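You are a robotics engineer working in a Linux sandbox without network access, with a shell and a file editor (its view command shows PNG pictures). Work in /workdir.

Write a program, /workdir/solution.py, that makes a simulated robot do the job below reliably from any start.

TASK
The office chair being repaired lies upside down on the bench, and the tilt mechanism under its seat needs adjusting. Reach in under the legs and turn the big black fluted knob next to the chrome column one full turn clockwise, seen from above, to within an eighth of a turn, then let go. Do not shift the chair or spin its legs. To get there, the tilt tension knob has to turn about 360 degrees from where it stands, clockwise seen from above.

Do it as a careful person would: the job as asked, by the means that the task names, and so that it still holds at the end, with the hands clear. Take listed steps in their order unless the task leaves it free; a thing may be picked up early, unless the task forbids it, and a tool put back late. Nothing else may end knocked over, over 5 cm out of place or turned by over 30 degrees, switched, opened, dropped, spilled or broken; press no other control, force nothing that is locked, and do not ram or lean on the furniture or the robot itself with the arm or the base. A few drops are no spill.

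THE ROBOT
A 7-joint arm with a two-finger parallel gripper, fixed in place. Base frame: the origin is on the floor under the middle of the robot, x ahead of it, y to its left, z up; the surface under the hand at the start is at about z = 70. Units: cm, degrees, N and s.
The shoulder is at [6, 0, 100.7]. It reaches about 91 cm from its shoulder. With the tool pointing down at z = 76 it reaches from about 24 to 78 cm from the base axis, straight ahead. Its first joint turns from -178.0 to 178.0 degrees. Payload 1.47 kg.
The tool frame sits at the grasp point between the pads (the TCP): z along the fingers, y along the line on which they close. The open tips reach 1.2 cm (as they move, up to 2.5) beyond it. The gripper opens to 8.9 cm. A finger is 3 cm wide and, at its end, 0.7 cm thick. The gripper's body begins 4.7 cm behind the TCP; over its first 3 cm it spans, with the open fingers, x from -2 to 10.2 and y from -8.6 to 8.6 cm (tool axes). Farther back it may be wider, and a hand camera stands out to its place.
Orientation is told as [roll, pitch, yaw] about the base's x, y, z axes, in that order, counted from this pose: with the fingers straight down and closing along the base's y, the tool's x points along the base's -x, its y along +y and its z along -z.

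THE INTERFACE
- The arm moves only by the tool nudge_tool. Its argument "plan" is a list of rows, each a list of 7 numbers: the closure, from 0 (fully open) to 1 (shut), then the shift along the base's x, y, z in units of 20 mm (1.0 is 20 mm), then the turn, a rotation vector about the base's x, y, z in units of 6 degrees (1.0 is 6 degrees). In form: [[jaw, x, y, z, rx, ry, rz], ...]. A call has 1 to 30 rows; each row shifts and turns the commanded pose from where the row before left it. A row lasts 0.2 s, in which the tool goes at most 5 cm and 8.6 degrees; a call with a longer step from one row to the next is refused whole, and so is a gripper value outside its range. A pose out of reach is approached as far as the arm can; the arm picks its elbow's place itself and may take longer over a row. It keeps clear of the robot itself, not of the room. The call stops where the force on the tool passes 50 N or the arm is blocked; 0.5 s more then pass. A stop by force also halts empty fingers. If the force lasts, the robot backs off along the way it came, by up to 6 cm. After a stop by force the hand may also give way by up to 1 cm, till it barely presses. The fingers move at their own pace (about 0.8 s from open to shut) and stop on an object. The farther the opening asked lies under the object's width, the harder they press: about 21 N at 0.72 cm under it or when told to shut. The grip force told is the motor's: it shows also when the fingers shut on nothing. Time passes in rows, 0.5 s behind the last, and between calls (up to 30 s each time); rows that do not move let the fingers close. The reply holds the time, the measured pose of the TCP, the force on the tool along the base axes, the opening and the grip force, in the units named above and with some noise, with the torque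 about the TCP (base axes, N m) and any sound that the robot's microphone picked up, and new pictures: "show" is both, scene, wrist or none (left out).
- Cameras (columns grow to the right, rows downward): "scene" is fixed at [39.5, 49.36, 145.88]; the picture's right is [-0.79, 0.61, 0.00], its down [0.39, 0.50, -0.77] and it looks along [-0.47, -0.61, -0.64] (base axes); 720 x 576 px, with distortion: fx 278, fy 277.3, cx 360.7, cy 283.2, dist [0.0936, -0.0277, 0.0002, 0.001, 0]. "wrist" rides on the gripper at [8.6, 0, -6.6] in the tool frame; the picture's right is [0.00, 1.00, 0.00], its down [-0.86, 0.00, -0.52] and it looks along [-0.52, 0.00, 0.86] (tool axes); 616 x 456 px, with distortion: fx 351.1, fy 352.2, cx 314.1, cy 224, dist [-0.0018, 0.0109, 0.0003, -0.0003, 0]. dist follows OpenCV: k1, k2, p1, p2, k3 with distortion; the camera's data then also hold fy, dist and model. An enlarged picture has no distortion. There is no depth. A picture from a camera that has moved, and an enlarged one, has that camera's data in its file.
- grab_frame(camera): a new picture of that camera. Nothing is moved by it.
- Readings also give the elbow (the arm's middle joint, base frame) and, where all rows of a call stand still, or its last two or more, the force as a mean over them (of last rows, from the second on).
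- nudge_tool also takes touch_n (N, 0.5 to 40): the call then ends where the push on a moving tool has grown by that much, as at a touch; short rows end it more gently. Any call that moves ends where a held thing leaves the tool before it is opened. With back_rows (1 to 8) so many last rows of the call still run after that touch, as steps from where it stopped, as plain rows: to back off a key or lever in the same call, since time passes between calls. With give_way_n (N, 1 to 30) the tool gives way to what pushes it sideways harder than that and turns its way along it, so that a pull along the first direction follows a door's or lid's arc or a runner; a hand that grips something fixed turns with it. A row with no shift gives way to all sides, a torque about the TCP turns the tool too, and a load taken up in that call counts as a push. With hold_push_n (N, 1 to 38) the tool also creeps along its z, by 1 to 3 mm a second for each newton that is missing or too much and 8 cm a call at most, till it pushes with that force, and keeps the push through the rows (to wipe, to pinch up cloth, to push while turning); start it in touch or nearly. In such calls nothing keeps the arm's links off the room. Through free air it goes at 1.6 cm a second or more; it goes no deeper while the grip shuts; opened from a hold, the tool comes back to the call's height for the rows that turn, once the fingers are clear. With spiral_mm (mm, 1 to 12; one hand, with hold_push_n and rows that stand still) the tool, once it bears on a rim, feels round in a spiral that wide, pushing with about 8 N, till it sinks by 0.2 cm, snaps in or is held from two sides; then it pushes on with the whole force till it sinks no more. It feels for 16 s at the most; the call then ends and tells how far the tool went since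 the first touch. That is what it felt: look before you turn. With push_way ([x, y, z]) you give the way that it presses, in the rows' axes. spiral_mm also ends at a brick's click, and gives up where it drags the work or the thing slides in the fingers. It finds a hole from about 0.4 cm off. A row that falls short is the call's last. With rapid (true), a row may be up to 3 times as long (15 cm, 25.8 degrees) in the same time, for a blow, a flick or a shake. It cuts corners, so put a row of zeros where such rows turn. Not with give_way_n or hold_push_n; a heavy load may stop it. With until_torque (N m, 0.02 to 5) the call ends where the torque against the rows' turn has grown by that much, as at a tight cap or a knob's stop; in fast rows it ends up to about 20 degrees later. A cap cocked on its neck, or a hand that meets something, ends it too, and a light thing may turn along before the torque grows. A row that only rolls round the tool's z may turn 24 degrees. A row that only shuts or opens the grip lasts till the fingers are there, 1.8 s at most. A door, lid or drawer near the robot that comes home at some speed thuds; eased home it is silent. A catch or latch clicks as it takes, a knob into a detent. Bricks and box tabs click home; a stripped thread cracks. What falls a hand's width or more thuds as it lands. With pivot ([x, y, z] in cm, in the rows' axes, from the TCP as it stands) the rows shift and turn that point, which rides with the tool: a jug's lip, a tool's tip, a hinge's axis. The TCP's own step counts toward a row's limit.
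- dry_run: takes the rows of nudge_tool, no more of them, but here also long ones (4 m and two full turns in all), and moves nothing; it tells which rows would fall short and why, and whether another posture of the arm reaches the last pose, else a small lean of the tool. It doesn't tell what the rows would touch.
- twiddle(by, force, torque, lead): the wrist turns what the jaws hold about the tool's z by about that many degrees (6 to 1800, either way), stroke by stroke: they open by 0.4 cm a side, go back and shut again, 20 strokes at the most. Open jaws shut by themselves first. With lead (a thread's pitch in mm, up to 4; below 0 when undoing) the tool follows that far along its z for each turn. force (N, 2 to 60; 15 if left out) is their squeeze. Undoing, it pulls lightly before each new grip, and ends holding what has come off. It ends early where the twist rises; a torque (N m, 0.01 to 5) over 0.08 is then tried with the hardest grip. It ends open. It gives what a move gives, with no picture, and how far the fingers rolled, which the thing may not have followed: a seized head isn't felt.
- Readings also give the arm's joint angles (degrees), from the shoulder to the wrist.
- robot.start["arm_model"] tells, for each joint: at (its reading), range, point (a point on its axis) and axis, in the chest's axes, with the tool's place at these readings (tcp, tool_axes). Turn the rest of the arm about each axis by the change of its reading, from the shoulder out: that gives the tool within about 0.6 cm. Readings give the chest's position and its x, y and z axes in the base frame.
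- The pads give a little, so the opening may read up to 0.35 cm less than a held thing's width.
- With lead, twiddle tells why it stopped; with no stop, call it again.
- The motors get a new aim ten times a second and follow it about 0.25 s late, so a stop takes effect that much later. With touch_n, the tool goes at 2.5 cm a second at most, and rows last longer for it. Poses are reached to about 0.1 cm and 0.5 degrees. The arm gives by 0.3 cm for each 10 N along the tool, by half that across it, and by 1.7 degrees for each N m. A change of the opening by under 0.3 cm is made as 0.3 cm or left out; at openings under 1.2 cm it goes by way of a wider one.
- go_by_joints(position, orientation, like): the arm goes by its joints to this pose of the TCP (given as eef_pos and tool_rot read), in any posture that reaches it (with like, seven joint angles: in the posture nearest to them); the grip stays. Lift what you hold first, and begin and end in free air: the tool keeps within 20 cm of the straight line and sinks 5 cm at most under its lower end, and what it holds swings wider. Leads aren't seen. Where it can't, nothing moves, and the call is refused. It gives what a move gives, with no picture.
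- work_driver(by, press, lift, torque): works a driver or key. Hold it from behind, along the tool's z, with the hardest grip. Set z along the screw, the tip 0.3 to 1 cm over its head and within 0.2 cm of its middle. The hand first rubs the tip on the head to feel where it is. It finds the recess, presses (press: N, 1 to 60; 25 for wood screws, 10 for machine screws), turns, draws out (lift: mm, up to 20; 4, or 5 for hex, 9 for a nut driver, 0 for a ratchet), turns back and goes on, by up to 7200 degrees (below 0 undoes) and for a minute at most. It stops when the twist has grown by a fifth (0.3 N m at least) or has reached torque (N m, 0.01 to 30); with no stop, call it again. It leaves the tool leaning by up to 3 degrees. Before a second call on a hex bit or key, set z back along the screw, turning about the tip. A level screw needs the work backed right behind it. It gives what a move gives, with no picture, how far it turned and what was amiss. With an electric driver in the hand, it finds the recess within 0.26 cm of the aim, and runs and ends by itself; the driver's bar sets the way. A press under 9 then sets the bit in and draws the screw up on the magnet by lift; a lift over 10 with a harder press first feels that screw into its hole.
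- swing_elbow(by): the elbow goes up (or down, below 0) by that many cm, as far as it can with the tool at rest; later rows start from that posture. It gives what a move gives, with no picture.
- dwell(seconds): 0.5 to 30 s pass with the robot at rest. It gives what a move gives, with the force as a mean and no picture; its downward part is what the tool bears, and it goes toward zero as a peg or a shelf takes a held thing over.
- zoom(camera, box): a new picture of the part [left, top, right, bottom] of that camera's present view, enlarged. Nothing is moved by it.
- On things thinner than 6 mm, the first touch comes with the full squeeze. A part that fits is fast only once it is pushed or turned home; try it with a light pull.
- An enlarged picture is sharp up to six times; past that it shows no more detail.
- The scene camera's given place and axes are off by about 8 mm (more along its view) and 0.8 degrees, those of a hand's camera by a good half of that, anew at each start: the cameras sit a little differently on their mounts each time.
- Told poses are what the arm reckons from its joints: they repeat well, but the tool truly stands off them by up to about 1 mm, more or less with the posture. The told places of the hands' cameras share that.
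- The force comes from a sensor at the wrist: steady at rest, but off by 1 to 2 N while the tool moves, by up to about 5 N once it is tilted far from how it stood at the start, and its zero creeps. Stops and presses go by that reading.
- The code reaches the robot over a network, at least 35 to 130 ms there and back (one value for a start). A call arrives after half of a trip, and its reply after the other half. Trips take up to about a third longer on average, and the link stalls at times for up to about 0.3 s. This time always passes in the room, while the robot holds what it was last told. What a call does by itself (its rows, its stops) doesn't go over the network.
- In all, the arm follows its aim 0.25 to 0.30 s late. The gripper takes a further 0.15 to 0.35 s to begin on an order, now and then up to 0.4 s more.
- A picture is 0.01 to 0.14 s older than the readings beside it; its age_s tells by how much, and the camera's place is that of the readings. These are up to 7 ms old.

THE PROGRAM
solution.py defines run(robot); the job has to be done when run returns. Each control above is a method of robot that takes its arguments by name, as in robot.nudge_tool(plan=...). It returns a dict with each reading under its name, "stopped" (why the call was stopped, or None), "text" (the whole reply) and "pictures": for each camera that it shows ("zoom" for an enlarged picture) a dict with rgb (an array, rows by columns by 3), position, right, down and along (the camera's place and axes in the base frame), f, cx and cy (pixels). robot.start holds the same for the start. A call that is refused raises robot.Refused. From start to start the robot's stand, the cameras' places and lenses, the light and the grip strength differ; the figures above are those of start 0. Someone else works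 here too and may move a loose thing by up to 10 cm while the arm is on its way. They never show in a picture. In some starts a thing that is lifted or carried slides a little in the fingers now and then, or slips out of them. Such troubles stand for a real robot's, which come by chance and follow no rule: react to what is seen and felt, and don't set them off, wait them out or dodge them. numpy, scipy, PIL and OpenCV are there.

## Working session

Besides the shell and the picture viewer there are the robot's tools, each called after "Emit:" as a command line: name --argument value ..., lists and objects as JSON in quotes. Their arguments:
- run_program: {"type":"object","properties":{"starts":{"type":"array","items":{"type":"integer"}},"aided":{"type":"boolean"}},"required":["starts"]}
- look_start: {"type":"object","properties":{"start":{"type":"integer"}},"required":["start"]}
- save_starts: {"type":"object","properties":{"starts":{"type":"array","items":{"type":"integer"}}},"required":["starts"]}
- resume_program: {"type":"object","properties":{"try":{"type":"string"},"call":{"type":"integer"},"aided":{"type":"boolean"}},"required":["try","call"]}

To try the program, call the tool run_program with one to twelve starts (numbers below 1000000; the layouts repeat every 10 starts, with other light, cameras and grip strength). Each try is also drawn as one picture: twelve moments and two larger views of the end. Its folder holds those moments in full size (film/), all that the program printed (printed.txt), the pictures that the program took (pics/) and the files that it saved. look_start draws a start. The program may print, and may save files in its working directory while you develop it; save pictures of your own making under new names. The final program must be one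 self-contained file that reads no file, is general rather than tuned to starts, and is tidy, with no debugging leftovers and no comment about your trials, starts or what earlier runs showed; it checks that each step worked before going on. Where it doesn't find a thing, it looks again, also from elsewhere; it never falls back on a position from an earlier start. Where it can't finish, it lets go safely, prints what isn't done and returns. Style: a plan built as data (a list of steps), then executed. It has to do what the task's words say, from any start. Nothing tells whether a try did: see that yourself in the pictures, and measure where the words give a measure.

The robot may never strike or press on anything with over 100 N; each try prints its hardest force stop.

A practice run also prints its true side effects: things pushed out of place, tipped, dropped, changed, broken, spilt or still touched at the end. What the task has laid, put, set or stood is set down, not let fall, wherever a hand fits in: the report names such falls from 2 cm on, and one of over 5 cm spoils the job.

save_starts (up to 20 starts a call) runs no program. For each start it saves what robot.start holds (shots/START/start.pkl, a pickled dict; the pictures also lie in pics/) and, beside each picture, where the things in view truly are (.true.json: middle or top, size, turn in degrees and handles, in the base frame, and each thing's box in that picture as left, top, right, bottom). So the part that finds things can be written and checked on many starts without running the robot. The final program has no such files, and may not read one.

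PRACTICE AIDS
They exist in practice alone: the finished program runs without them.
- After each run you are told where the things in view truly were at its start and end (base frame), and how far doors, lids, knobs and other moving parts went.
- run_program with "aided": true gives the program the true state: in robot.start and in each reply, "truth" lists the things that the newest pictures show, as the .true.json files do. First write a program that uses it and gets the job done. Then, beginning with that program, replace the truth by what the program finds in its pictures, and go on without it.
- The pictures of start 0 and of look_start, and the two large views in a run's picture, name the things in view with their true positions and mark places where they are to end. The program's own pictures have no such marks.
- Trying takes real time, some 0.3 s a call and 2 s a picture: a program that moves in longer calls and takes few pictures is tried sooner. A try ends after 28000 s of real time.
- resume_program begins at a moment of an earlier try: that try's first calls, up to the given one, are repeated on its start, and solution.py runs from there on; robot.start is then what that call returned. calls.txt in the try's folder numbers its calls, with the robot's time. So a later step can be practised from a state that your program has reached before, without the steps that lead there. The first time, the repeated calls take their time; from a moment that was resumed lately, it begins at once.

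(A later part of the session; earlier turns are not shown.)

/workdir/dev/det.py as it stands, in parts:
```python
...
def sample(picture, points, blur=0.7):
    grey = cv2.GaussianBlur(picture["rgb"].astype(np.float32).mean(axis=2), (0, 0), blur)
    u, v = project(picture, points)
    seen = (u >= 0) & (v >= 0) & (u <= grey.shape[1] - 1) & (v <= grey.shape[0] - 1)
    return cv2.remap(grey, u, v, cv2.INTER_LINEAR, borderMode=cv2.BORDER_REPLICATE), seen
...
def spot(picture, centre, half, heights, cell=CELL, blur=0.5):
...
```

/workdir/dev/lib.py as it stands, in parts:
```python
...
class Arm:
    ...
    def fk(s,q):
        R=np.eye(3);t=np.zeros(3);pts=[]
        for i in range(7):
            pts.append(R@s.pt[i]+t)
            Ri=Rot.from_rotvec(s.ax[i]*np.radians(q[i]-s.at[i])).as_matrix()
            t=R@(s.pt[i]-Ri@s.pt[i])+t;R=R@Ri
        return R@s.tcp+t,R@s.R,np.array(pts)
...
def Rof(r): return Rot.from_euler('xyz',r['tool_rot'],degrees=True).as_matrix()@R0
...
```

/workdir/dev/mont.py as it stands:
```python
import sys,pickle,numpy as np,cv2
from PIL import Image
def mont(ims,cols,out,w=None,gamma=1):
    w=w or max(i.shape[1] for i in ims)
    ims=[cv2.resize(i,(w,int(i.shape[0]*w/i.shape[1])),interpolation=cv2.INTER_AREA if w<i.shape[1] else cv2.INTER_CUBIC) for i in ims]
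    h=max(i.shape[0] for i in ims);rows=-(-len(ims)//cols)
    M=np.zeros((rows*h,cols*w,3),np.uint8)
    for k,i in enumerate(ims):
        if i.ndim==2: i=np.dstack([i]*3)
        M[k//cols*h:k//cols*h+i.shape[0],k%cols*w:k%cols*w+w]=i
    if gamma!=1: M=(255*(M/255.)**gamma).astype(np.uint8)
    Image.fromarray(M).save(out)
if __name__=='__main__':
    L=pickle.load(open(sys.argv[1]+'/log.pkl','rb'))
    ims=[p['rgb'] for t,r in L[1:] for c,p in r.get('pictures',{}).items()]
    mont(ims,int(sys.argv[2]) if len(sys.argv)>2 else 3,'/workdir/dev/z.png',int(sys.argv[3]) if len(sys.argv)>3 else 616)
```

View /workdir/dev/z.png

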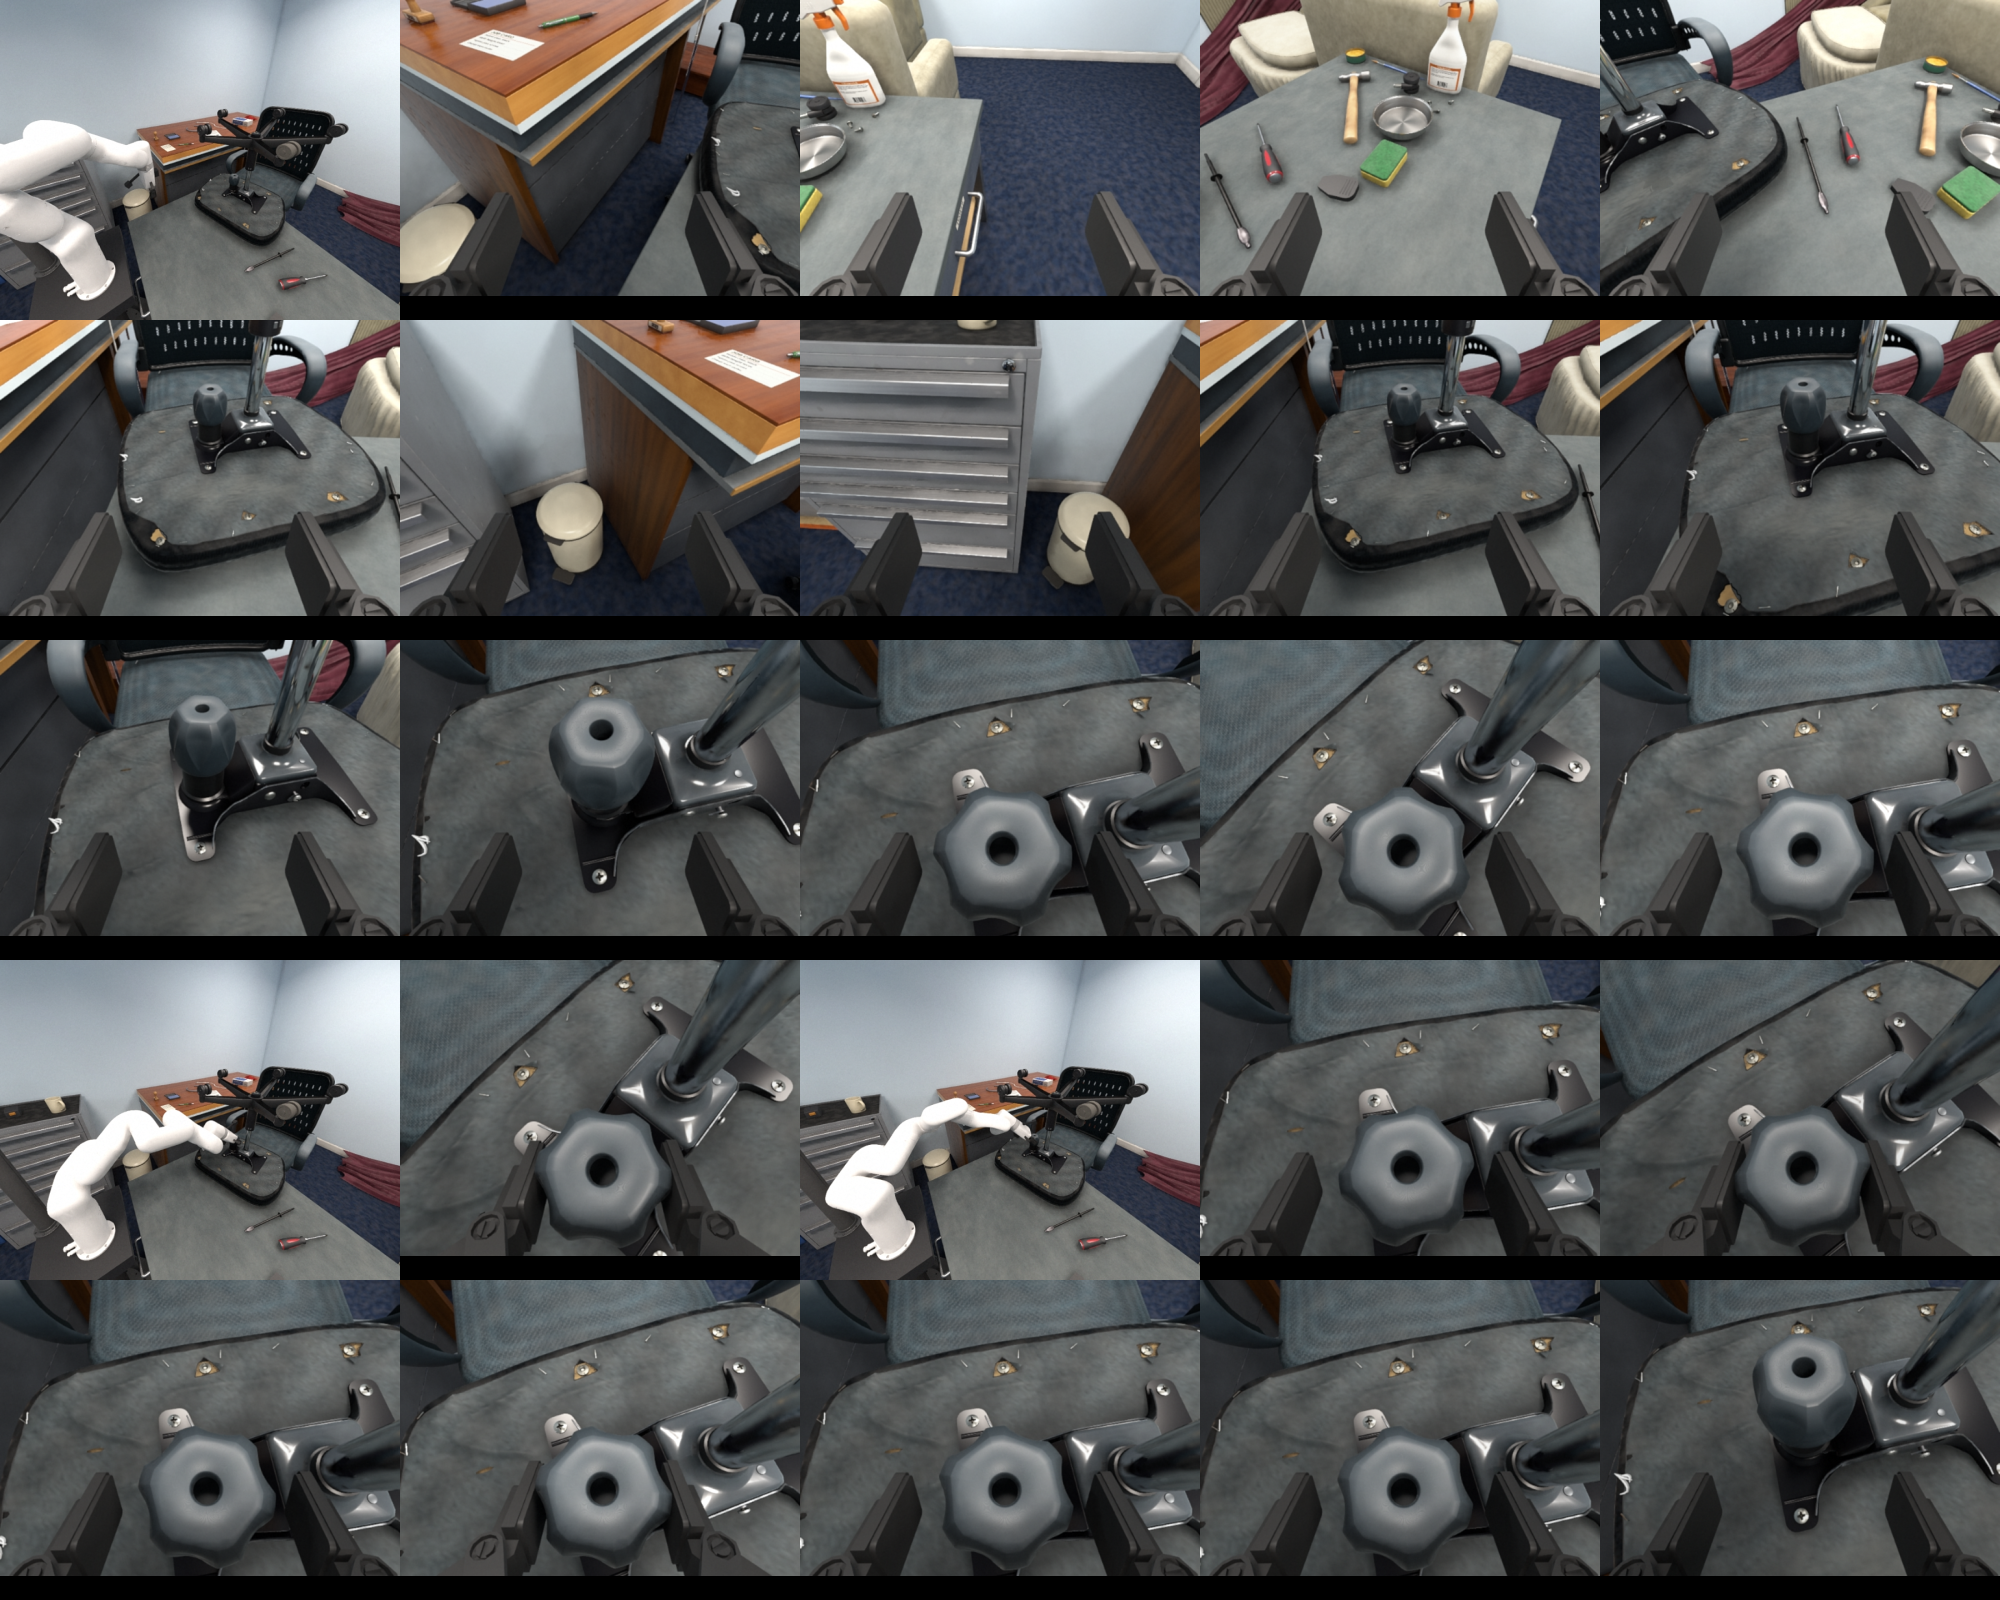

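```bash
cd /workdir/dev; cat > t12.py <<'E'
from det import *
import pickle,sys
from mont import mont
from lib import Rof
np.set_printoptions(precision=2,suppress=True,linewidth=200)
def hole(p,top,half=3.2,cell=.04):
    return spot(p,top,half,[top[2]],cell=cell,blur=1.0)[0]
def phase(p,c,r0=1.6,r1=2.5):
    th=np.radians(np.arange(0,360,2.));rr=np.arange(r0,r1,.05)
    P=c+rr[:,None,None]*np.stack([np.cos(th),np.sin(th),0*th],-1)
    v,seen=sample(p,P,1.0)
    v=np.log(v+5)
    ok=seen.all(1)
    h=np.fft.fft(v,axis=1)/len(th)
    return rr,h,ok,v
ims=[]
for run in sys.argv[1:]:
    L=pickle.load(open(f'../runs/{run}/log.pkl','rb'))
    K=[np.array(x['centre']) for t,r in L for x in r.get('truth',[]) if 'knob' in x['name']][0]+[0,0,3.2]
    for t,r in L[1:]:
        if 'wrist' not in r.get('pictures',{}) : continue
        if np.linalg.norm(np.array(r['eef_pos'])-K)>4: continue
        p=r['pictures']['wrist'];now=[x['now'] for x in r['truth'] if 'knob' in x['name']][0]
        s,c=hole(p,K)
        rr,h,ok,v=phase(p,c,1.2,3.0)
        ph=lambda a,b:(np.degrees(np.angle(h[(rr>a)&(rr<b)&ok,6].sum()))/6-now+30)%60-30
        z=Rof(r)[:,2]
        print(run,t,r['opening'],'az %.1f'%np.degrees(np.arctan2(z[1],z[0])),round(s,2),c-K,now,'err',np.array([ph(1.5,1.9),ph(1.9,2.3),ph(2.3,2.7),ph(1.6,2.4)]),'amp',np.abs(h[::4,6])*10,ok.sum())
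        ims.append(np.clip((v-v.mean())*150+128,0,255).astype(np.uint8))
mont(ims,4,'z.png',480)
E
python3 t12.py 004_start3 005_start19
```

```text
Traceback (most recent call last):
  File "/workdir/dev/t12.py", line 22, in <module>
    if np.linalg.norm(np.array(r['eef_pos'])-K)>4: continue
                               ~^^^^^^^^^^^
KeyError: 'eef_pos'
```

View /workdir/dev/z.png

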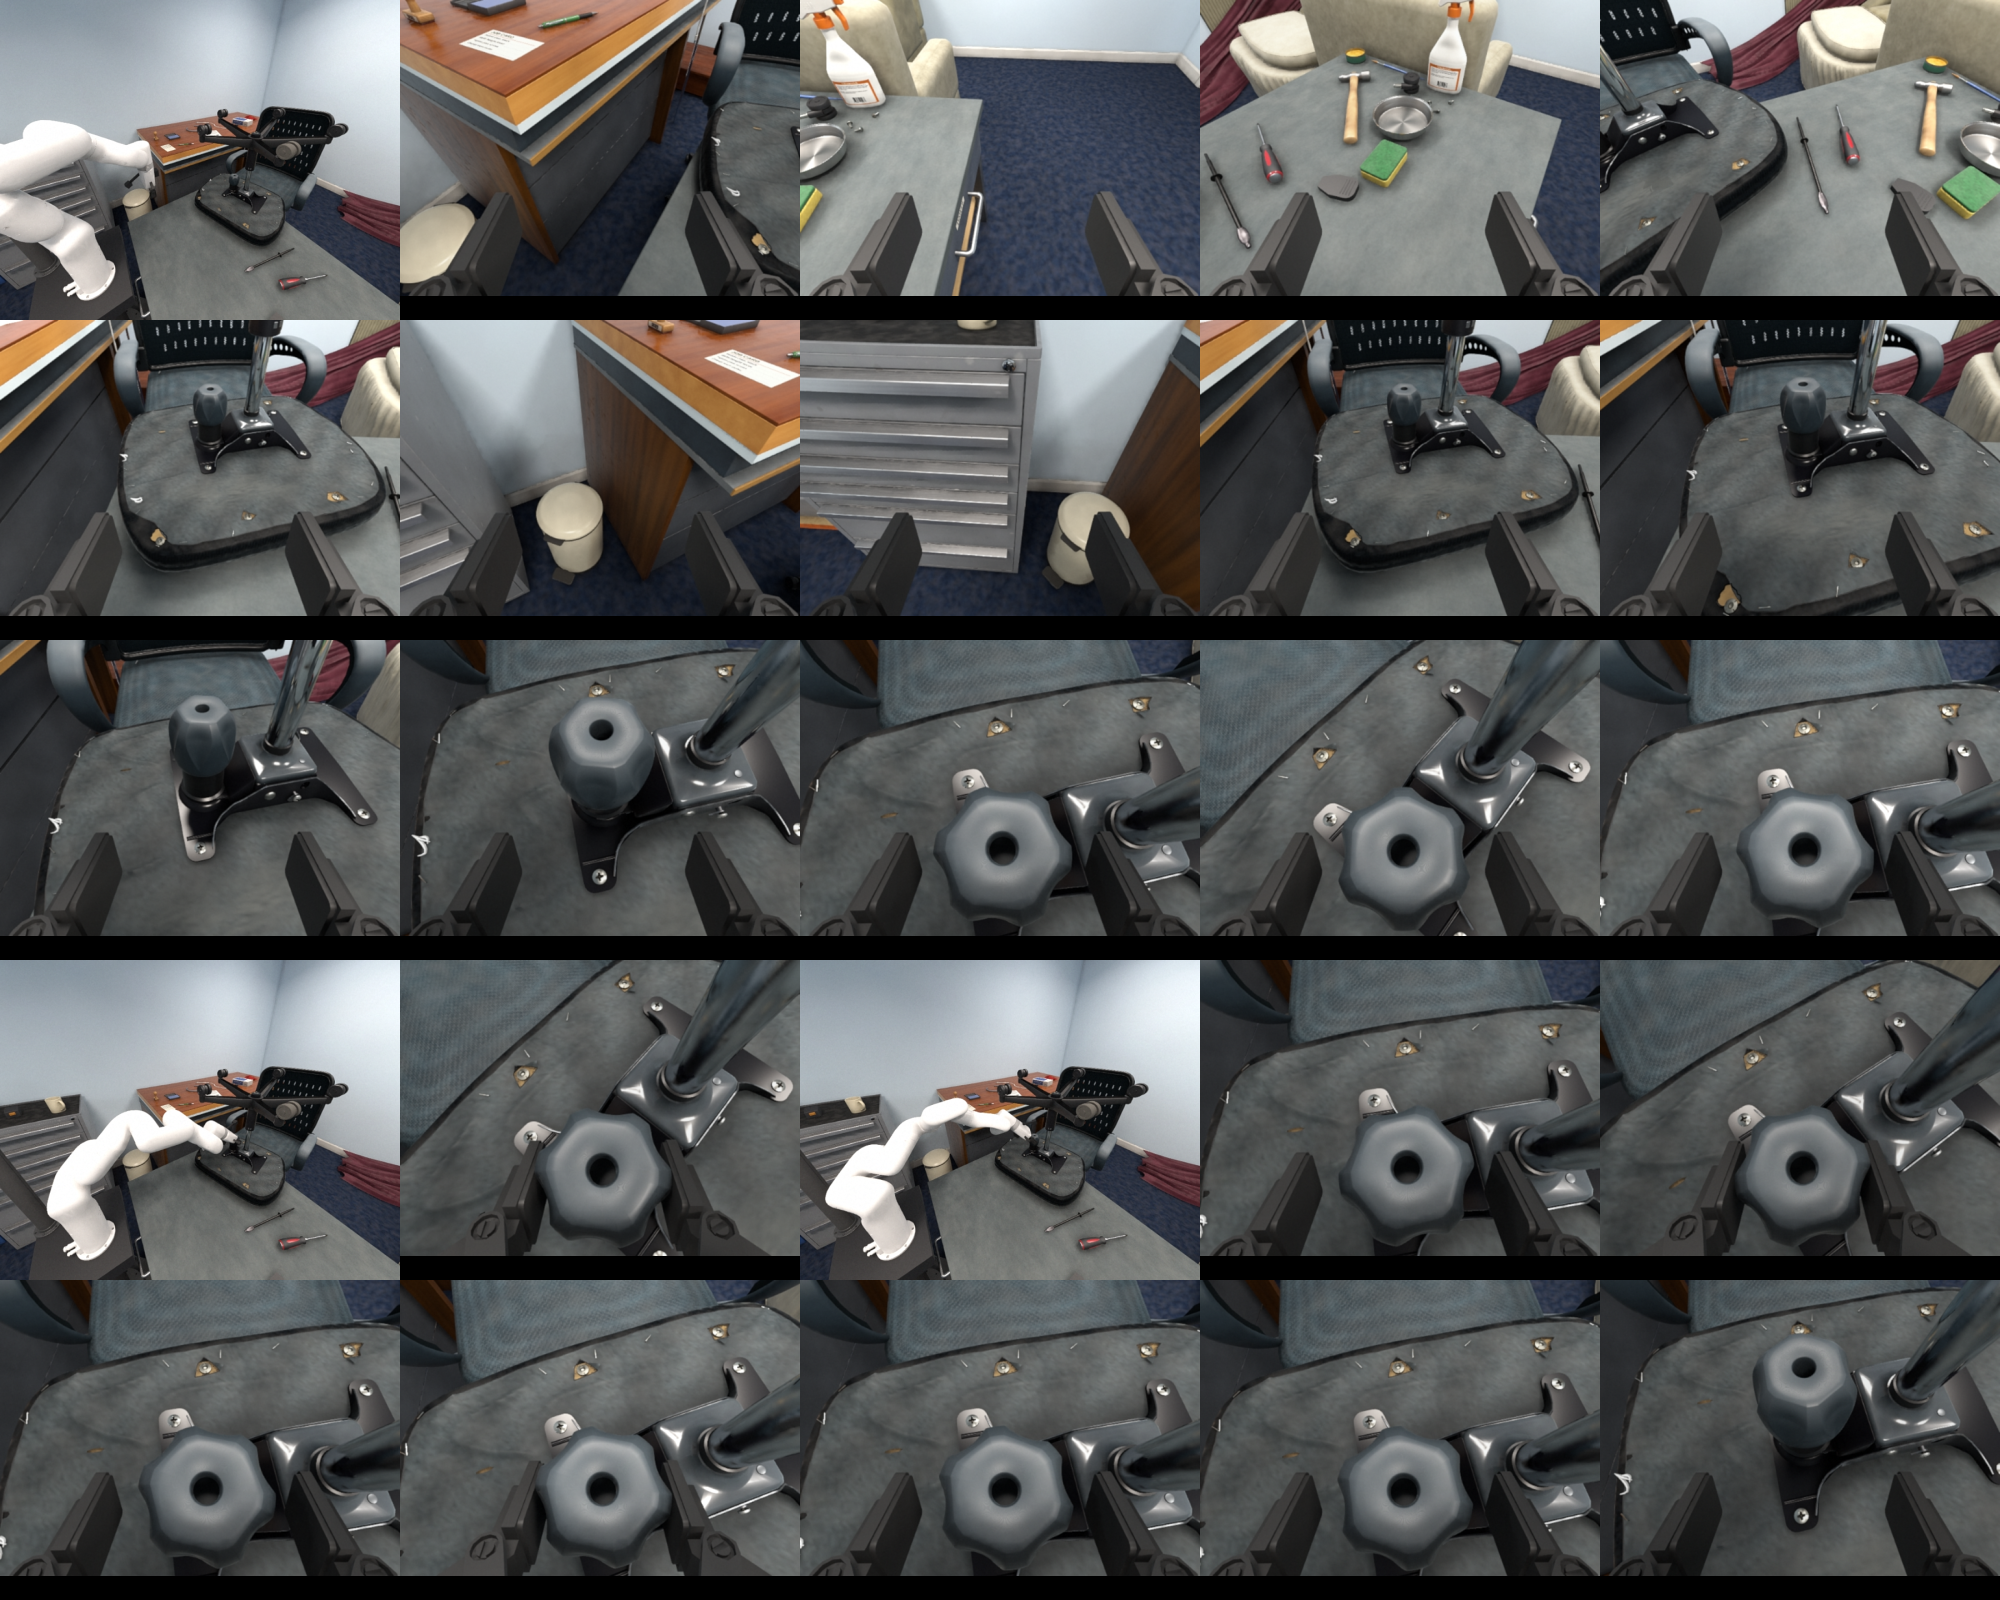

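```bash
cd /workdir/dev; sed -i "s/if 'wrist' not in r.get('pictures',{}) : continue/if 'eef_pos' not in r or 'wrist' not in r.get('pictures',{}) : continue/" t12.py; python3 t12.py 004_start3 005_start19; python3 - <<'E'
import pickle
L=pickle.load(open('/workdir/runs/005_start19/log.pkl','rb'))
for t,r in L[:6]: print(t,list(r.keys()))
print([ (k,v) for k,v in L[5][1]['pictures']['wrist'].items() if k!='rgb'])
print(L[0][1]['arm_model'])
for t,r in L:
    if t in('turn','shut'): print(r['text'][:700]);
E
```

```text
004_start3 move 8.88 az -51.5 0.89 [0.08 0.04 0.  ] 720.0 err [21.79 18.1   0.   19.43] amp [0.01 0.03 0.07 0.38 0.94 1.32 0.67 0.82 1.01] 16
004_start3 back 8.88 az -35.4 0.87 [0.   0.04 0.  ] 720.0 err [17.69 18.11  0.   18.09] amp [0.04 0.03 0.04 0.35 0.96 1.23 0.55 0.5  0.6 ] 16
004_start3 shut 6.16 az -35.5 0.87 [0.04 0.08 0.  ] 719.9 err [18.15 18.37  0.1  18.43] amp [0.04 0.03 0.03 0.3  1.01 1.28 1.22 0.85 0.96] 16
004_start3 turn 6.16 az -49.7 0.89 [0.08 0.08 0.  ] 734.2 err [ 16.04  16.79 -14.2   16.47] amp [0.04 0.02 0.05 0.41 1.07 1.15 1.23 0.43 0.83] 16
004_start3 turn 6.16 az -64.4 0.9 [0.12 0.04 0.  ] 748.9 err [ 20.61  17.7  -28.9   18.47] amp [0.03 0.03 0.04 0.32 1.03 1.53 1.69 0.35 0.31] 16
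004_start3 turn 6.16 az -79.6 0.92 [0.16 0.   0.  ] 764.0 err [25.2  18.59 16.   19.73] amp [0.02 0.02 0.06 0.23 0.92 1.63 1.86 0.51 0.88] 17
004_start3 open 8.88 az -80.2 0.92 [0.16 0.   0.  ] 764.2 err [22.94 18.4  15.8  18.96] amp [0.02 0.02 0.05 0.23 0.89 1.24 0.93 0.7  0.9 ] 18
004_start3 back 8.88 az -35.1 0.88 [0.04 0.08 0.  ] 764.2 err [18.16 17.12 15.8  17.27] amp [0.04 0.03 0.02 0.28 0.86 1.14 0.54 0.53 0.74] 17
004_start3 shut 6.12 az -35.1 0.88 [0.04 0.08 0.  ] 764.1 err [17.64 17.24 15.9  17.23] amp [0.03 0.03 0.03 0.27 0.96 1.19 1.51 0.84 1.15] 17
004_start3 turn 6.12 az -49.5 0.89 [0.08 0.04 0.  ] 778.9 err [21.09 17.96  1.1  18.69] amp [0.01 0.02 0.05 0.35 0.93 1.5  1.3  0.92 1.01] 18
004_start3 turn 6.12 az -64.3 0.9 [0.12 0.04 0.  ] 793.8 err [ 17.91  18.27 -13.8   18.12] amp [0.02 0.03 0.04 0.32 0.88 1.31 1.51 0.54 0.48] 18
004_start3 turn 6.12 az -79.3 0.92 [0.12 0.   0.  ] 809.0 err [ 11.22  16.87 -29.    15.7 ] amp [0.03 0.02 0.03 0.27 0.82 1.68 2.05 0.7  1.05] 18
004_start3 open 8.88 az -80.3 0.93 [0.16 0.   0.  ] 809.2 err [ 12.65  16.92 -29.2   16.22] amp [0.02 0.02 0.02 0.28 0.93 1.34 0.92 0.73 1.07] 19
004_start3 back 8.88 az -35.1 0.87 [0.04 0.12 0.  ] 809.2 err [ 17.32  17.19 -29.2   17.09] amp [0.03 0.03 0.03 0.37 1.05 1.21 0.69 0.56 0.74] 17
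004_start3 shut 6.16 az -35.2 0.88 [0.04 0.08 0.  ] 809.3 err [ 17.2   17.36 -29.3   17.23] amp [0.02 0.03 0.02 0.33 0.97 1.71 1.6  1.19 1.38] 18
004_start3 turn 6.12 az -79.6 0.92 [0.16 0.   0.  ] 853.1 err [ 16.89  17.13 -13.1   17.01] amp [0.03 0.02 0.02 0.43 1.02 1.69 1.83 0.89 1.01] 19
004_start3 open 8.88 az -80.3 0.92 [0.12 0.   0.  ] 853.2 err [ 17.27  17.15 -13.2   17.12] amp [0.03 0.02 0.03 0.52 1.04 1.05 0.55 0.6  0.91] 19
004_start3 back 8.88 az -35.3 0.86 [-0.04  0.04  0.  ] 853.2 err [ 17.27  17.82 -13.2   17.63] amp [0.02 0.03 0.01 0.46 1.05 1.11 0.33 0.44 0.52] 16
004_start3 shut 6.12 az -35.0 0.89 [0.04 0.08 0.  ] 853.4 err [ 17.84  17.87 -13.4   17.91] amp [0.04 0.01 0.01 0.34 1.07 1.23 1.04 1.14 1.37] 18
004_start3 turn 6.12 az -79.4 0.92 [0.12 0.   0.  ] 898.5 err [21.93 18.4   1.5  19.27] amp [0.01 0.03 0.05 0.46 0.94 2.02 1.43 1.12 1.02] 18
004_start3 open 8.88 az -80.4 0.92 [0.12 0.   0.  ] 898.8 err [21.69 18.21  1.2  19.04] amp [0.01 0.02 0.05 0.46 0.98 1.6  0.96 0.59 0.82] 18
004_start3 back 8.88 az -35.2 0.86 [-0.04  0.04  0.  ] 898.8 err [18.14 18.16  1.2  18.25] amp [0.04 0.02 0.03 0.35 0.91 1.24 0.47 0.45 0.65] 16
004_start3 shut 6.16 az -35.2 0.88 [0.04 0.08 0.  ] 898.8 err [18.92 17.98  1.2  18.27] amp [0.03 0.02 0.01 0.29 1.1  1.5  1.26 1.18 1.35] 17
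004_start3 turn 6.12 az -79.3 0.92 [0.16 0.04 0.  ] 942.3 err [26.72 18.35 17.7  19.03] amp [0.02 0.01 0.06 0.17 1.   1.39 1.92 0.75 0.93] 18
004_start3 open 8.88 az -80.4 0.92 [0.16 0.04 0.  ] 942.5 err [24.85 18.18 17.5  18.77] amp [0.02 0.02 0.05 0.19 1.01 0.86 1.01 0.46 1.06] 18
004_start3 back 8.88 az -35.2 0.87 [0.04 0.08 0.  ] 942.5 err [17.73 17.19 17.5  17.2 ] amp [0.04 0.03 0.02 0.26 0.99 0.85 0.73 0.53 0.81] 17
004_start3 shut 6.16 az -35.3 0.88 [0.04 0.08 0.  ] 942.4 err [17.06 17.05 17.6  16.89] amp [0.04 0.03 0.03 0.25 0.99 1.19 1.52 0.78 1.17] 17
004_start3 turn 6.16 az -79.2 0.92 [0.16 0.   0.  ] 986.7 err [ 10.29  16.7  -26.7   15.48] amp [0.03 0.02 0.03 0.26 0.92 1.34 2.12 0.6  0.96] 18
004_start3 open 8.88 az -80.2 0.92 [0.16 0.   0.  ] 986.9 err [ 12.54  16.75 -26.9   15.92] amp [0.03 0.02 0.01 0.31 0.9  1.33 0.98 0.63 1.13] 19
004_start3 back 8.88 az -35.6 0.88 [0.04 0.08 0.  ] 986.9 err [ 17.51  17.37 -26.9   17.07] amp [0.02 0.03 0.04 0.33 1.06 1.58 0.83 0.61 0.73] 15
004_start3 shut 6.12 az -35.6 0.87 [0.04 0.08 0.  ] 986.6 err [ 17.23  17.29 -26.6   16.96] amp [0.03 0.02 0.04 0.36 1.13 1.78 1.6  1.15 1.14] 15
004_start3 turn 6.05 az -79.5 0.92 [0.16 0.   0.  ] 1028.7 err [18.3  17.47 -8.7  17.67] amp [0.02 0.02 0.03 0.47 1.1  1.88 1.47 1.   0.95] 17
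004_start3 open 8.88 az -80.6 0.92 [0.12 0.   0.  ] 1028.7 err [17.9  17.44 -8.7  17.51] amp [0.02 0.02 0.03 0.53 1.04 1.2  0.76 0.51 0.75] 17
004_start3 back 8.88 az -35.3 0.87 [0.   0.08 0.  ] 1028.7 err [17.9  17.94 -8.7  18.  ] amp [0.03 0.02 0.01 0.38 1.04 0.88 0.55 0.24 0.44] 17
004_start3 shut 6.21 az -35.0 0.87 [0.04 0.08 0.  ] 1028.7 err [17.83 18.12 -8.7  18.13] amp [0.04 0.02 0.02 0.36 1.1  1.24 1.2  0.97 1.23] 16
004_start3 turn 6.16 az -79.7 0.92 [0.16 0.   0.  ] 1073.6 err [23.51 18.74  6.4  20.1 ] amp [0.   0.02 0.05 0.4  1.02 1.83 1.8  0.8  0.98] 17
004_start3 open 8.83 az -80.1 0.92 [0.12 0.   0.  ] 1073.7 err [23.48 18.88  6.3  20.59] amp [0.   0.03 0.05 0.4  0.99 1.5  1.2  0.4  1.07] 16
004_start3 back 8.83 az -51.9 0.88 [0.12 0.12 0.  ] 1073.7 err [22.44 18.29  6.3  19.23] amp [0.02 0.04 0.07 0.35 0.99 1.2  0.64 0.45 0.8 ] 17
005_start19 in 8.88 az 3.2 0.87 [0.24 0.   0.  ] 720.0 err [-26.17 -25.96 -29.59 -25.7 ] amp [0.02 0.05 0.05 0.42 0.98 1.2  0.89 0.9  1.19] 31
005_start19 back 8.88 az -33.8 0.92 [ 0.2  -0.08  0.  ] 720.0 err [-24.09 -26.43  26.38 -26.04] amp [0.01 0.04 0.05 0.52 1.03 1.39 0.39 0.91 0.88] 30
005_start19 back 8.88 az 6.2 0.86 [0.2 0.  0. ] 720.0 err [-27.05 -26.93 -29.29 -26.67] amp [0.02 0.03 0.03 0.45 0.96 1.16 0.89 0.86 1.26] 30
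005_start19 turn 6.08 az -33.2 0.92 [ 0.2  -0.08  0.  ] 758.3 err [ 29.75 -27.22  28.58 -27.56] amp [0.02 0.02 0.06 0.4  0.96 1.8  0.81 0.59 0.63] 31
005_start19 back 8.83 az 6.4 0.86 [0.16 0.   0.  ] 758.6 err [-27.76 -26.01 -16.14 -25.44] amp [0.03 0.01 0.03 0.42 0.96 0.94 0.73 0.93 1.19] 32
005_start19 turn 6.21 az -18.1 0.9 [ 0.24 -0.04  0.  ] 783.0 err [-28.08 -26.87 -24.84 -26.94] amp [0.01 0.02 0.02 0.46 0.99 1.49 1.1  0.8  0.78] 33
005_start19 back 8.88 az 6.4 0.87 [0.2  0.04 0.  ] 783.4 err [-26.46 -26.99  29.49 -26.59] amp [0.03 0.03 0.05 0.41 1.05 0.93 1.12 0.85 1.3 ] 31
005_start19 turn 6.16 az -3.4 0.88 [ 0.24 -0.04  0.  ] 792.7 err [-25.22 -27.39  22.19 -27.77] amp [0.02 0.04 0.09 0.45 0.98 1.22 1.29 1.69 1.41] 32
005_start19 back 8.88 az 5.8 0.87 [ 0.2  -0.04  0.  ] 792.9 err [-27.67 -26.98  19.89 -27.03] amp [0.03 0.03 0.06 0.43 0.92 0.7  0.53 0.86 1.23] 31
005_start19 back 8.88 az 3.7 0.87 [0.2 0.  0. ] 792.9 err [-27.94 -27.5   20.83 -27.59] amp [0.04 0.01 0.05 0.46 0.96 0.68 0.67 0.94 1.18] 30
start ['stopped', 'text', 'time', 'eef_pos', 'tool_rot', 'wrist_force', 'moment', 'opening', 'finger_force', 'joint angles', 'elbow', 'chest position', 'chest axes', 'truth', 'pictures', 'arm_model']
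joints ['stopped', 'text', 'time', 'eef_pos', 'tool_rot', 'wrist_force', 'moment', 'opening', 'finger_force', 'joint angles', 'elbow', 'chest position', 'chest axes', 'truth', 'pictures']
sc ['stopped', 'text', 'taken', 'truth', 'pictures']
joints ['stopped', 'text', 'time', 'eef_pos', 'tool_rot', 'wrist_force', 'moment', 'opening', 'finger_force', 'joint angles', 'elbow', 'chest position', 'chest axes', 'truth', 'pictures']
joints ['stopped', 'text', 'time', 'eef_pos', 'tool_rot', 'wrist_force', 'moment', 'opening', 'finger_force', 'joint angles', 'elbow', 'chest position', 'chest axes', 'truth', 'pictures']
pan ['stopped', 'text', 'taken', 'truth', 'pictures']
[('position', array([ 39.04,  22.66, 108.98])), ('right', array([ 0.5661, -0.8244,  0.0015])), ('down', array([-0.593 , -0.4084, -0.6938])), ('along', array([ 0.5726,  0.3919, -0.7201])), ('f', 351.1), ('cx', 314.1), ('cy', 224.0), ('fy', 352.2), ('dist', array([-0.0018,  0.0109,  0.0003, -0.0003,  0.    ])), ('model', 'radial'), ('age_s', 0.037)]
{'at': [33.45, -5.43, 0.94, 80.68, 0.09, 104.74, -145.58], 'range': [[-175.0, 175.0], [-116.0, 118.0], [-175.0, 175.0], [-3.0, 181.0], [-175.0, 175.0], [-95.0, 178.0], [-175.0, 175.0]], 'point': [[6.0, 0.0, 0.0], [6.0, 0.0, 0.0], [3.68, -1.53, 29.17], [8.0, 1.42, 29.67], [33.69, 19.03, 45.88], [33.69, 19.03, 45.88], [39.96, 23.33, 36.18]], 'axis': [[0.0, 0.0, 1.0], [-0.5512, 0.8343, 0.0], [-0.079, -0.0522, 0.9955], [-0.5647, 0.8253, -0.0015], [0.7978, 0.5465, 0.2546], [-0.5651, 0.8251, -0.0001], [0.0002, 0.0, -1.0]], 'slides': [False, False, False, False, False, False, False], 'tcp': [39.96, 23.33, 21.2], 'tool_axes': [[-1.0, 0.0002, -0.0002], [0.0002, 1.0, 0.0], [0.0002, 0.0, -1.0]]}
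time: 38.3
eef_pos: [82.61, 4.64, 87.23]
tool_rot: [-0.1, 50.0, -174.0]
wrist_force: [-0.4, -0.9, 0.5]
mean force: [-0.33, -0.45, 0.31]
moment: [0.19, 0.17, 0.26]
opening: 6.11
finger_force: 21.2
joint angles: [-2.4, 45.4, 4.2, 92.6, -16.9, -8.0, 10.9]
elbow: [30.5, -0.7, 117.61]
joints allow a turn about the tool's z of: [240.0, -230.0]
chest position: [-0.0, 0.0, 100.7]
chest axes: [[1.0, 0.0, 0.0], [0.0, 1.0, 0.0], [0.0, 0.0, 1.0]]
time: 40.5
eef_pos: [82.78, 5.22, 87.27]
tool_rot: [-0.5, 49.7, 146.1]
wrist_force: [-2.7, -2.3, 1.8]
moment: [0.24, -0.09, 0.14]
opening: 6.08
finger_force: 19.9
joint angles: [43.5, 61.0, -50.5, 81.9, 5.8, 17.4, 54.2]
elbow: [28.5, 15.79, 112.01]
joints allow a turn about the tool's z of: [150.0, -270.0]
chest position: [-0.01, 0.0, 100.7]
chest axes: [[1.0, 0.0001, 0.0001], [-0.0001, 1.0, 0.0001], [-0.0001, -0.0001, 1.0]]
time: 46.2
eef_pos: [82.54, 4.64, 87.22]
tool_rot: [-0.1, 50.1, -173.9]
wrist_force: [0.7, -2.8, 0.5]
mean force: [0.23, -1.28, 0.29]
moment: [0.16, 0.14, 0.22]
opening: 6.21
finger_force: 20.5
joint angles: [-2.7, 45.3, 4.5, 92.9, -17.3, -8.2, 11.1]
elbow: [30.49, -0.71, 117.63]
joints allow a turn about the tool's z of: [240.0, -230.0]
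chest position: [-0.0, -0.01, 100.7]
chest axes: [[1.0, 0.0, 0.0], [0.0, 1.0, 0.0001], [0.0, -0.0001, 1.0]]
time: 47.8
eef_pos: [82.62, 5.01, 87.3]
tool_rot: [-0.6, 49.9, 161.1]
wrist_force: [-2.3, -4.1, 1.4]
moment: [0.26, 0.04, 0.22]
opening: 6.21
finger_force: 20.9
joint angles: [35.0, 52.5, -37.8, 90.0, 3.2, 1.6, 36.7]
elbow: [28.99, 12.12, 115.31]
joints allow a turn about the tool's z of: [180.0, -260.0]
chest position: [-0.01, -0.01, 100.7]
chest axes: [[1.0, 0.0001, 0.0001], [-0.0001, 1.0, 0.0001], [-0.0001, -0.0001, 1.0]]
time: 53.5
eef_pos: [82.6, 4.63, 87.21]
tool_rot: [-0.2, 50.1, -174.3]
wrist_force: [1.3, -2.6, 0.5]
mean force: [0.42, -1.76, 0.62]
moment: [-0.13, -0.11, -0.24]
opening: 6.16
finger_force: 20.6
joint angles: [-2.1, 45.3, 4.0, 92.9, -15.7, -8.2, 10.2]
elbow: [30.5, -0.5, 117.59]
joints allow a turn about the tool's z of: [240.0, -230.0]
chest position: [-0.0, -0.01, 100.7]
chest axes: [[1.0, 0.0, 0.0], [0.0, 1.0, 0.0001], [0.0, -0.0001, 1.0]]
time: 54.6
eef_pos: [82.61, 4.78, 87.24]
tool_rot: [-0.4, 50.0, 176.1]
wrist_force: [0.8, -4.0, 1.2]
moment: [-0.04, 0.11, 0.18]
opening: 6.16
finger_force: 21.0
joint angles: [15.1, 45.8, -14.9, 93.0, -6.2, -7.2, 19.7]
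elbow: [30.09, 5.11, 117.49]
joints allow a turn about the tool's z of: [220.0, -250.0]
chest position: [-0.0, -0.01, 100.7]
chest axes: [[1.0, 0.0, 0.0], [0.0, 1.0, 0.0001], [0.0, -0.0001, 1.0]]
```

```bash
cd /workdir/dev; for s in 1 5 6; do cut -c1-220 ../runs/005_start$s/trace.txt | head -8; tail -3 ../runs/005_start$s/printed.txt | cut -c1-400; echo; done; cat > t13.py <<'E'
from lib import *
for s in range(20):
    st=pickle.load(open(f'../shots/{s}/start.pkl','rb'));A=Arm(st)
    q=np.array(st['joint angles']);p=np.array(st['eef_pos']);az=np.degrees(np.arctan2(p[1],p[0]-6))
    qm=q.copy();qm[1]=min(q[1],-19);qm[3]=147;qm[5]+=q[1]+q[3]-qm[1]-qm[3]
    out=[]
    for end in ([q[0],-2,az-q[0],171,0,-64,0],[az,-2,0,171,0,-64,0]):
        P=[]
        for a,b in ((q,qm),(qm,np.array(end))):
            for t in np.linspace(0,1,30):
                p,R,_=A.fk(a+(b-a)*t)
                P+=[p+R@v for v in ([0,5,2.5],[0,-5,2.5],[11,4,-5],[11,-4,-5],[0,8.6,-5],[0,-8.6,-5])]
        P=np.array(P);r=np.hypot(P[:,0]-6,P[:,1])
        out.append((round(P[:,2].min(),1),round(r.max(),1),round(r[P[:,2]>108].max(),1),round(r.min(),1)))
    print(s,q,round(az),np.array(out).ravel())
E
python3 t13.py
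```

```text
joints 1.8 [32.23, -21.22, 95.17] [-3.0, -4.8, -23.9] F [0.1, 0.0, 0.1] M [0.0, 0.02, 0.0] 8.9 0.1 [-84.5, -39.8, 41.2, 147.0, 27.8, 62.0, 142.0] [7.89, 16.02, 125.69] None [720.0]
   wanted [-85.8 -40.8  42.5 147.   28.7  62.3 141.4]
Refused: it found no way there; nothing moved

joints 1.9 [31.3, -23.44, 93.47] [-6.3, -3.4, -21.6] F [0.2, 0.5, 0.4] M [-0.07, 0.04, -0.01] 8.89 0.0 [-96.2, -42.6, 50.8, 147.4, 32.7, 60.1, 133.5] [11.89, 16.9, 124.5] None [720.0]
   wanted [-97.9 -43.8  52.3 147.   34.   61.1 132.7]
Refused: it found no way there; nothing moved

joints 1.9 [2.56, -34.68, 90.43] [0.0, 0.1, 0.3] F [-0.1, 0.1, 0.2] M [-0.01, -0.02, 0.0] 8.88 0.1 [-92.4, -18.9, -3.1, 146.9, -1.4, 52.0, 85.3] [5.91, 4.48, 130.09] None [720.0]
   wanted [-95.7 -19.    0.  147.   -0.1  51.9  84.2]
joints 5.1 [1.57, -43.88, 98.91] [0.7, 75.1, 84.9] F [0.3, -0.4, -0.2] M [0.02, -0.01, -0.04] 8.88 0.0 [-95.1, -1.8, -0.5, 171.1, 0.2, -64.4, -0.2] [5.6, -4.31, 130.09] None [720.0]
   wanted [-95.7   -2.    -0.03 171.     0.   -64.     0.  ]
joints 5.9 [1.57, -43.9, 98.93] [0.5, 75.1, 84.7] F [0.4, -0.2, -0.2] M [0.01, -0.01, -0.05] 8.88 0.1 [-95.1, -1.7, -0.5, 171.0, 0.2, -64.4, -0.2] [5.6, -4.31, 130.09] None [720.0]
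   wanted [-95.73  -2.     0.   171.     0.   -64.     0.  ]
joints 8.2 [24.11, -40.29, 98.91] [0.6, 75.1, 114.6] F [0.2, -0.1, 0.0] M [0.06, -0.03, 0.0] 8.88 0.1 [-77.0, -1.8, 11.3, 171.0, 0.2, -64.3, 0.2] [7.99, -3.91, 130.1] None [720.0]
   wanted [-65.73  -2.     0.   171.     0.   -64.     0.  ]
Refused: it found no way there; nothing moved

0 [-92.4  -6.6   0.3  86.8   0.   99.8  87.9] -92 [85.1 51.1 51.  26.2 85.1 51.1 51.  26.2]
1 [-85.8 -40.8  42.5  95.9  28.7 113.4 141.4] -6 [85.4 50.2 43.9 21.7 91.  51.1 48.5 21.7]
2 [  88.6  -31.9  -56.    99.9  -26.3   98.3 -147. ] 9 [83.3 50.6 44.8 24.3 86.9 51.6 48.3 24.3]
3 [-92.3 -14.2   0.1 104.5   0.   89.7  87.7] -92 [85.1 51.  48.6 26.2 85.1 51.  48.6 26.2]
4 [  40.4  -11.5   -0.4  104.6   -0.1   86.9 -139.9] 40 [84.8 50.9 47.5 24.1 84.8 50.9 47.5 24.1]
5 [-97.9 -43.8  52.3 106.8  34.  101.3 132.7] -14 [84.9 50.  43.9 22.4 90.4 51.1 48.5 22.4]
6 [-95.7 -13.6   0.   92.9  -0.1 100.6  84.2] -96 [85.2 51.1 48.3 26.3 85.2 51.1 48.3 26.3]
7 [  59.1  -37.9  -16.2  112.7  -10.2  103.8 -136.3] 30 [88.9 50.5 47.9 15.3 89.6 50.6 48.3 15.3]
8 [  76.2  -38.7  -34.3  113.6  -21.    99.3 -135.4] 20 [87.1 50.3 45.7 19.8 90.  50.8 48.5 19.8]
9 [-33.2  -6.4   0.9  96.8   0.1  89.5 147.6] -32 [84.9 51.  49.  23.5 84.9 51.  49.  23.5]
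10 [-38.5  -5.6   0.2  82.    0.  103.7 141.7] -38 [84.8 51.  48.2 23.9 84.8 51.  48.2 23.9]
11 [  69.8  -28.3  -32.5   99.1  -15.2  104.9 -143.4] 19 [85.5 50.8 46.5 21.8 87.4 51.1 47.7 21.8]
12 [  72.   -26.9  -33.8   94.1  -15.3  108.  -143.7] 19 [85.1 50.8 45.6 21.7 87.1 51.2 47.7 21.7]
13 [-57.4  -2.5  -4.7  79.6  -0.2 103.  117.7] -62 [84.8 51.5 51.5 27.3 84.8 51.5 51.5 27.3]
14 [  55.4  -34.3  -12.6  106.6   -7.3  107.  -137. ] 33 [88.4 50.5 47.9 15.6 88.7 50.6 47.8 15.6]
15 [-46.5 -10.2  16.7 101.7   2.9  88.2 149.9] -28 [84.5 51.  46.9 23.3 84.7 51.1 46.9 23.3]
16 [-43.  -13.5  12.6 105.3   3.   87.9 149.3] -28 [84.7 51.  46.3 23.3 84.8 51.1 46.3 23.3]
17 [  45.1  -15.6    0.4  105.2    0.1   90.5 -134.4] 46 [84.8 50.8 47.1 24.7 84.8 50.8 47.1 24.7]
18 [-93.5 -48.2  49.5 108.3  35.8 104.6 134.7] -8 [85.3 49.8 43.9 21.4 92.1 50.9 48.2 21.4]
19 [  33.5   -5.4    0.9   80.7    0.1  104.7 -145.6] 34 [84.8 51.  47.7 23.6 84.8 51.  47.7 23.6]
```

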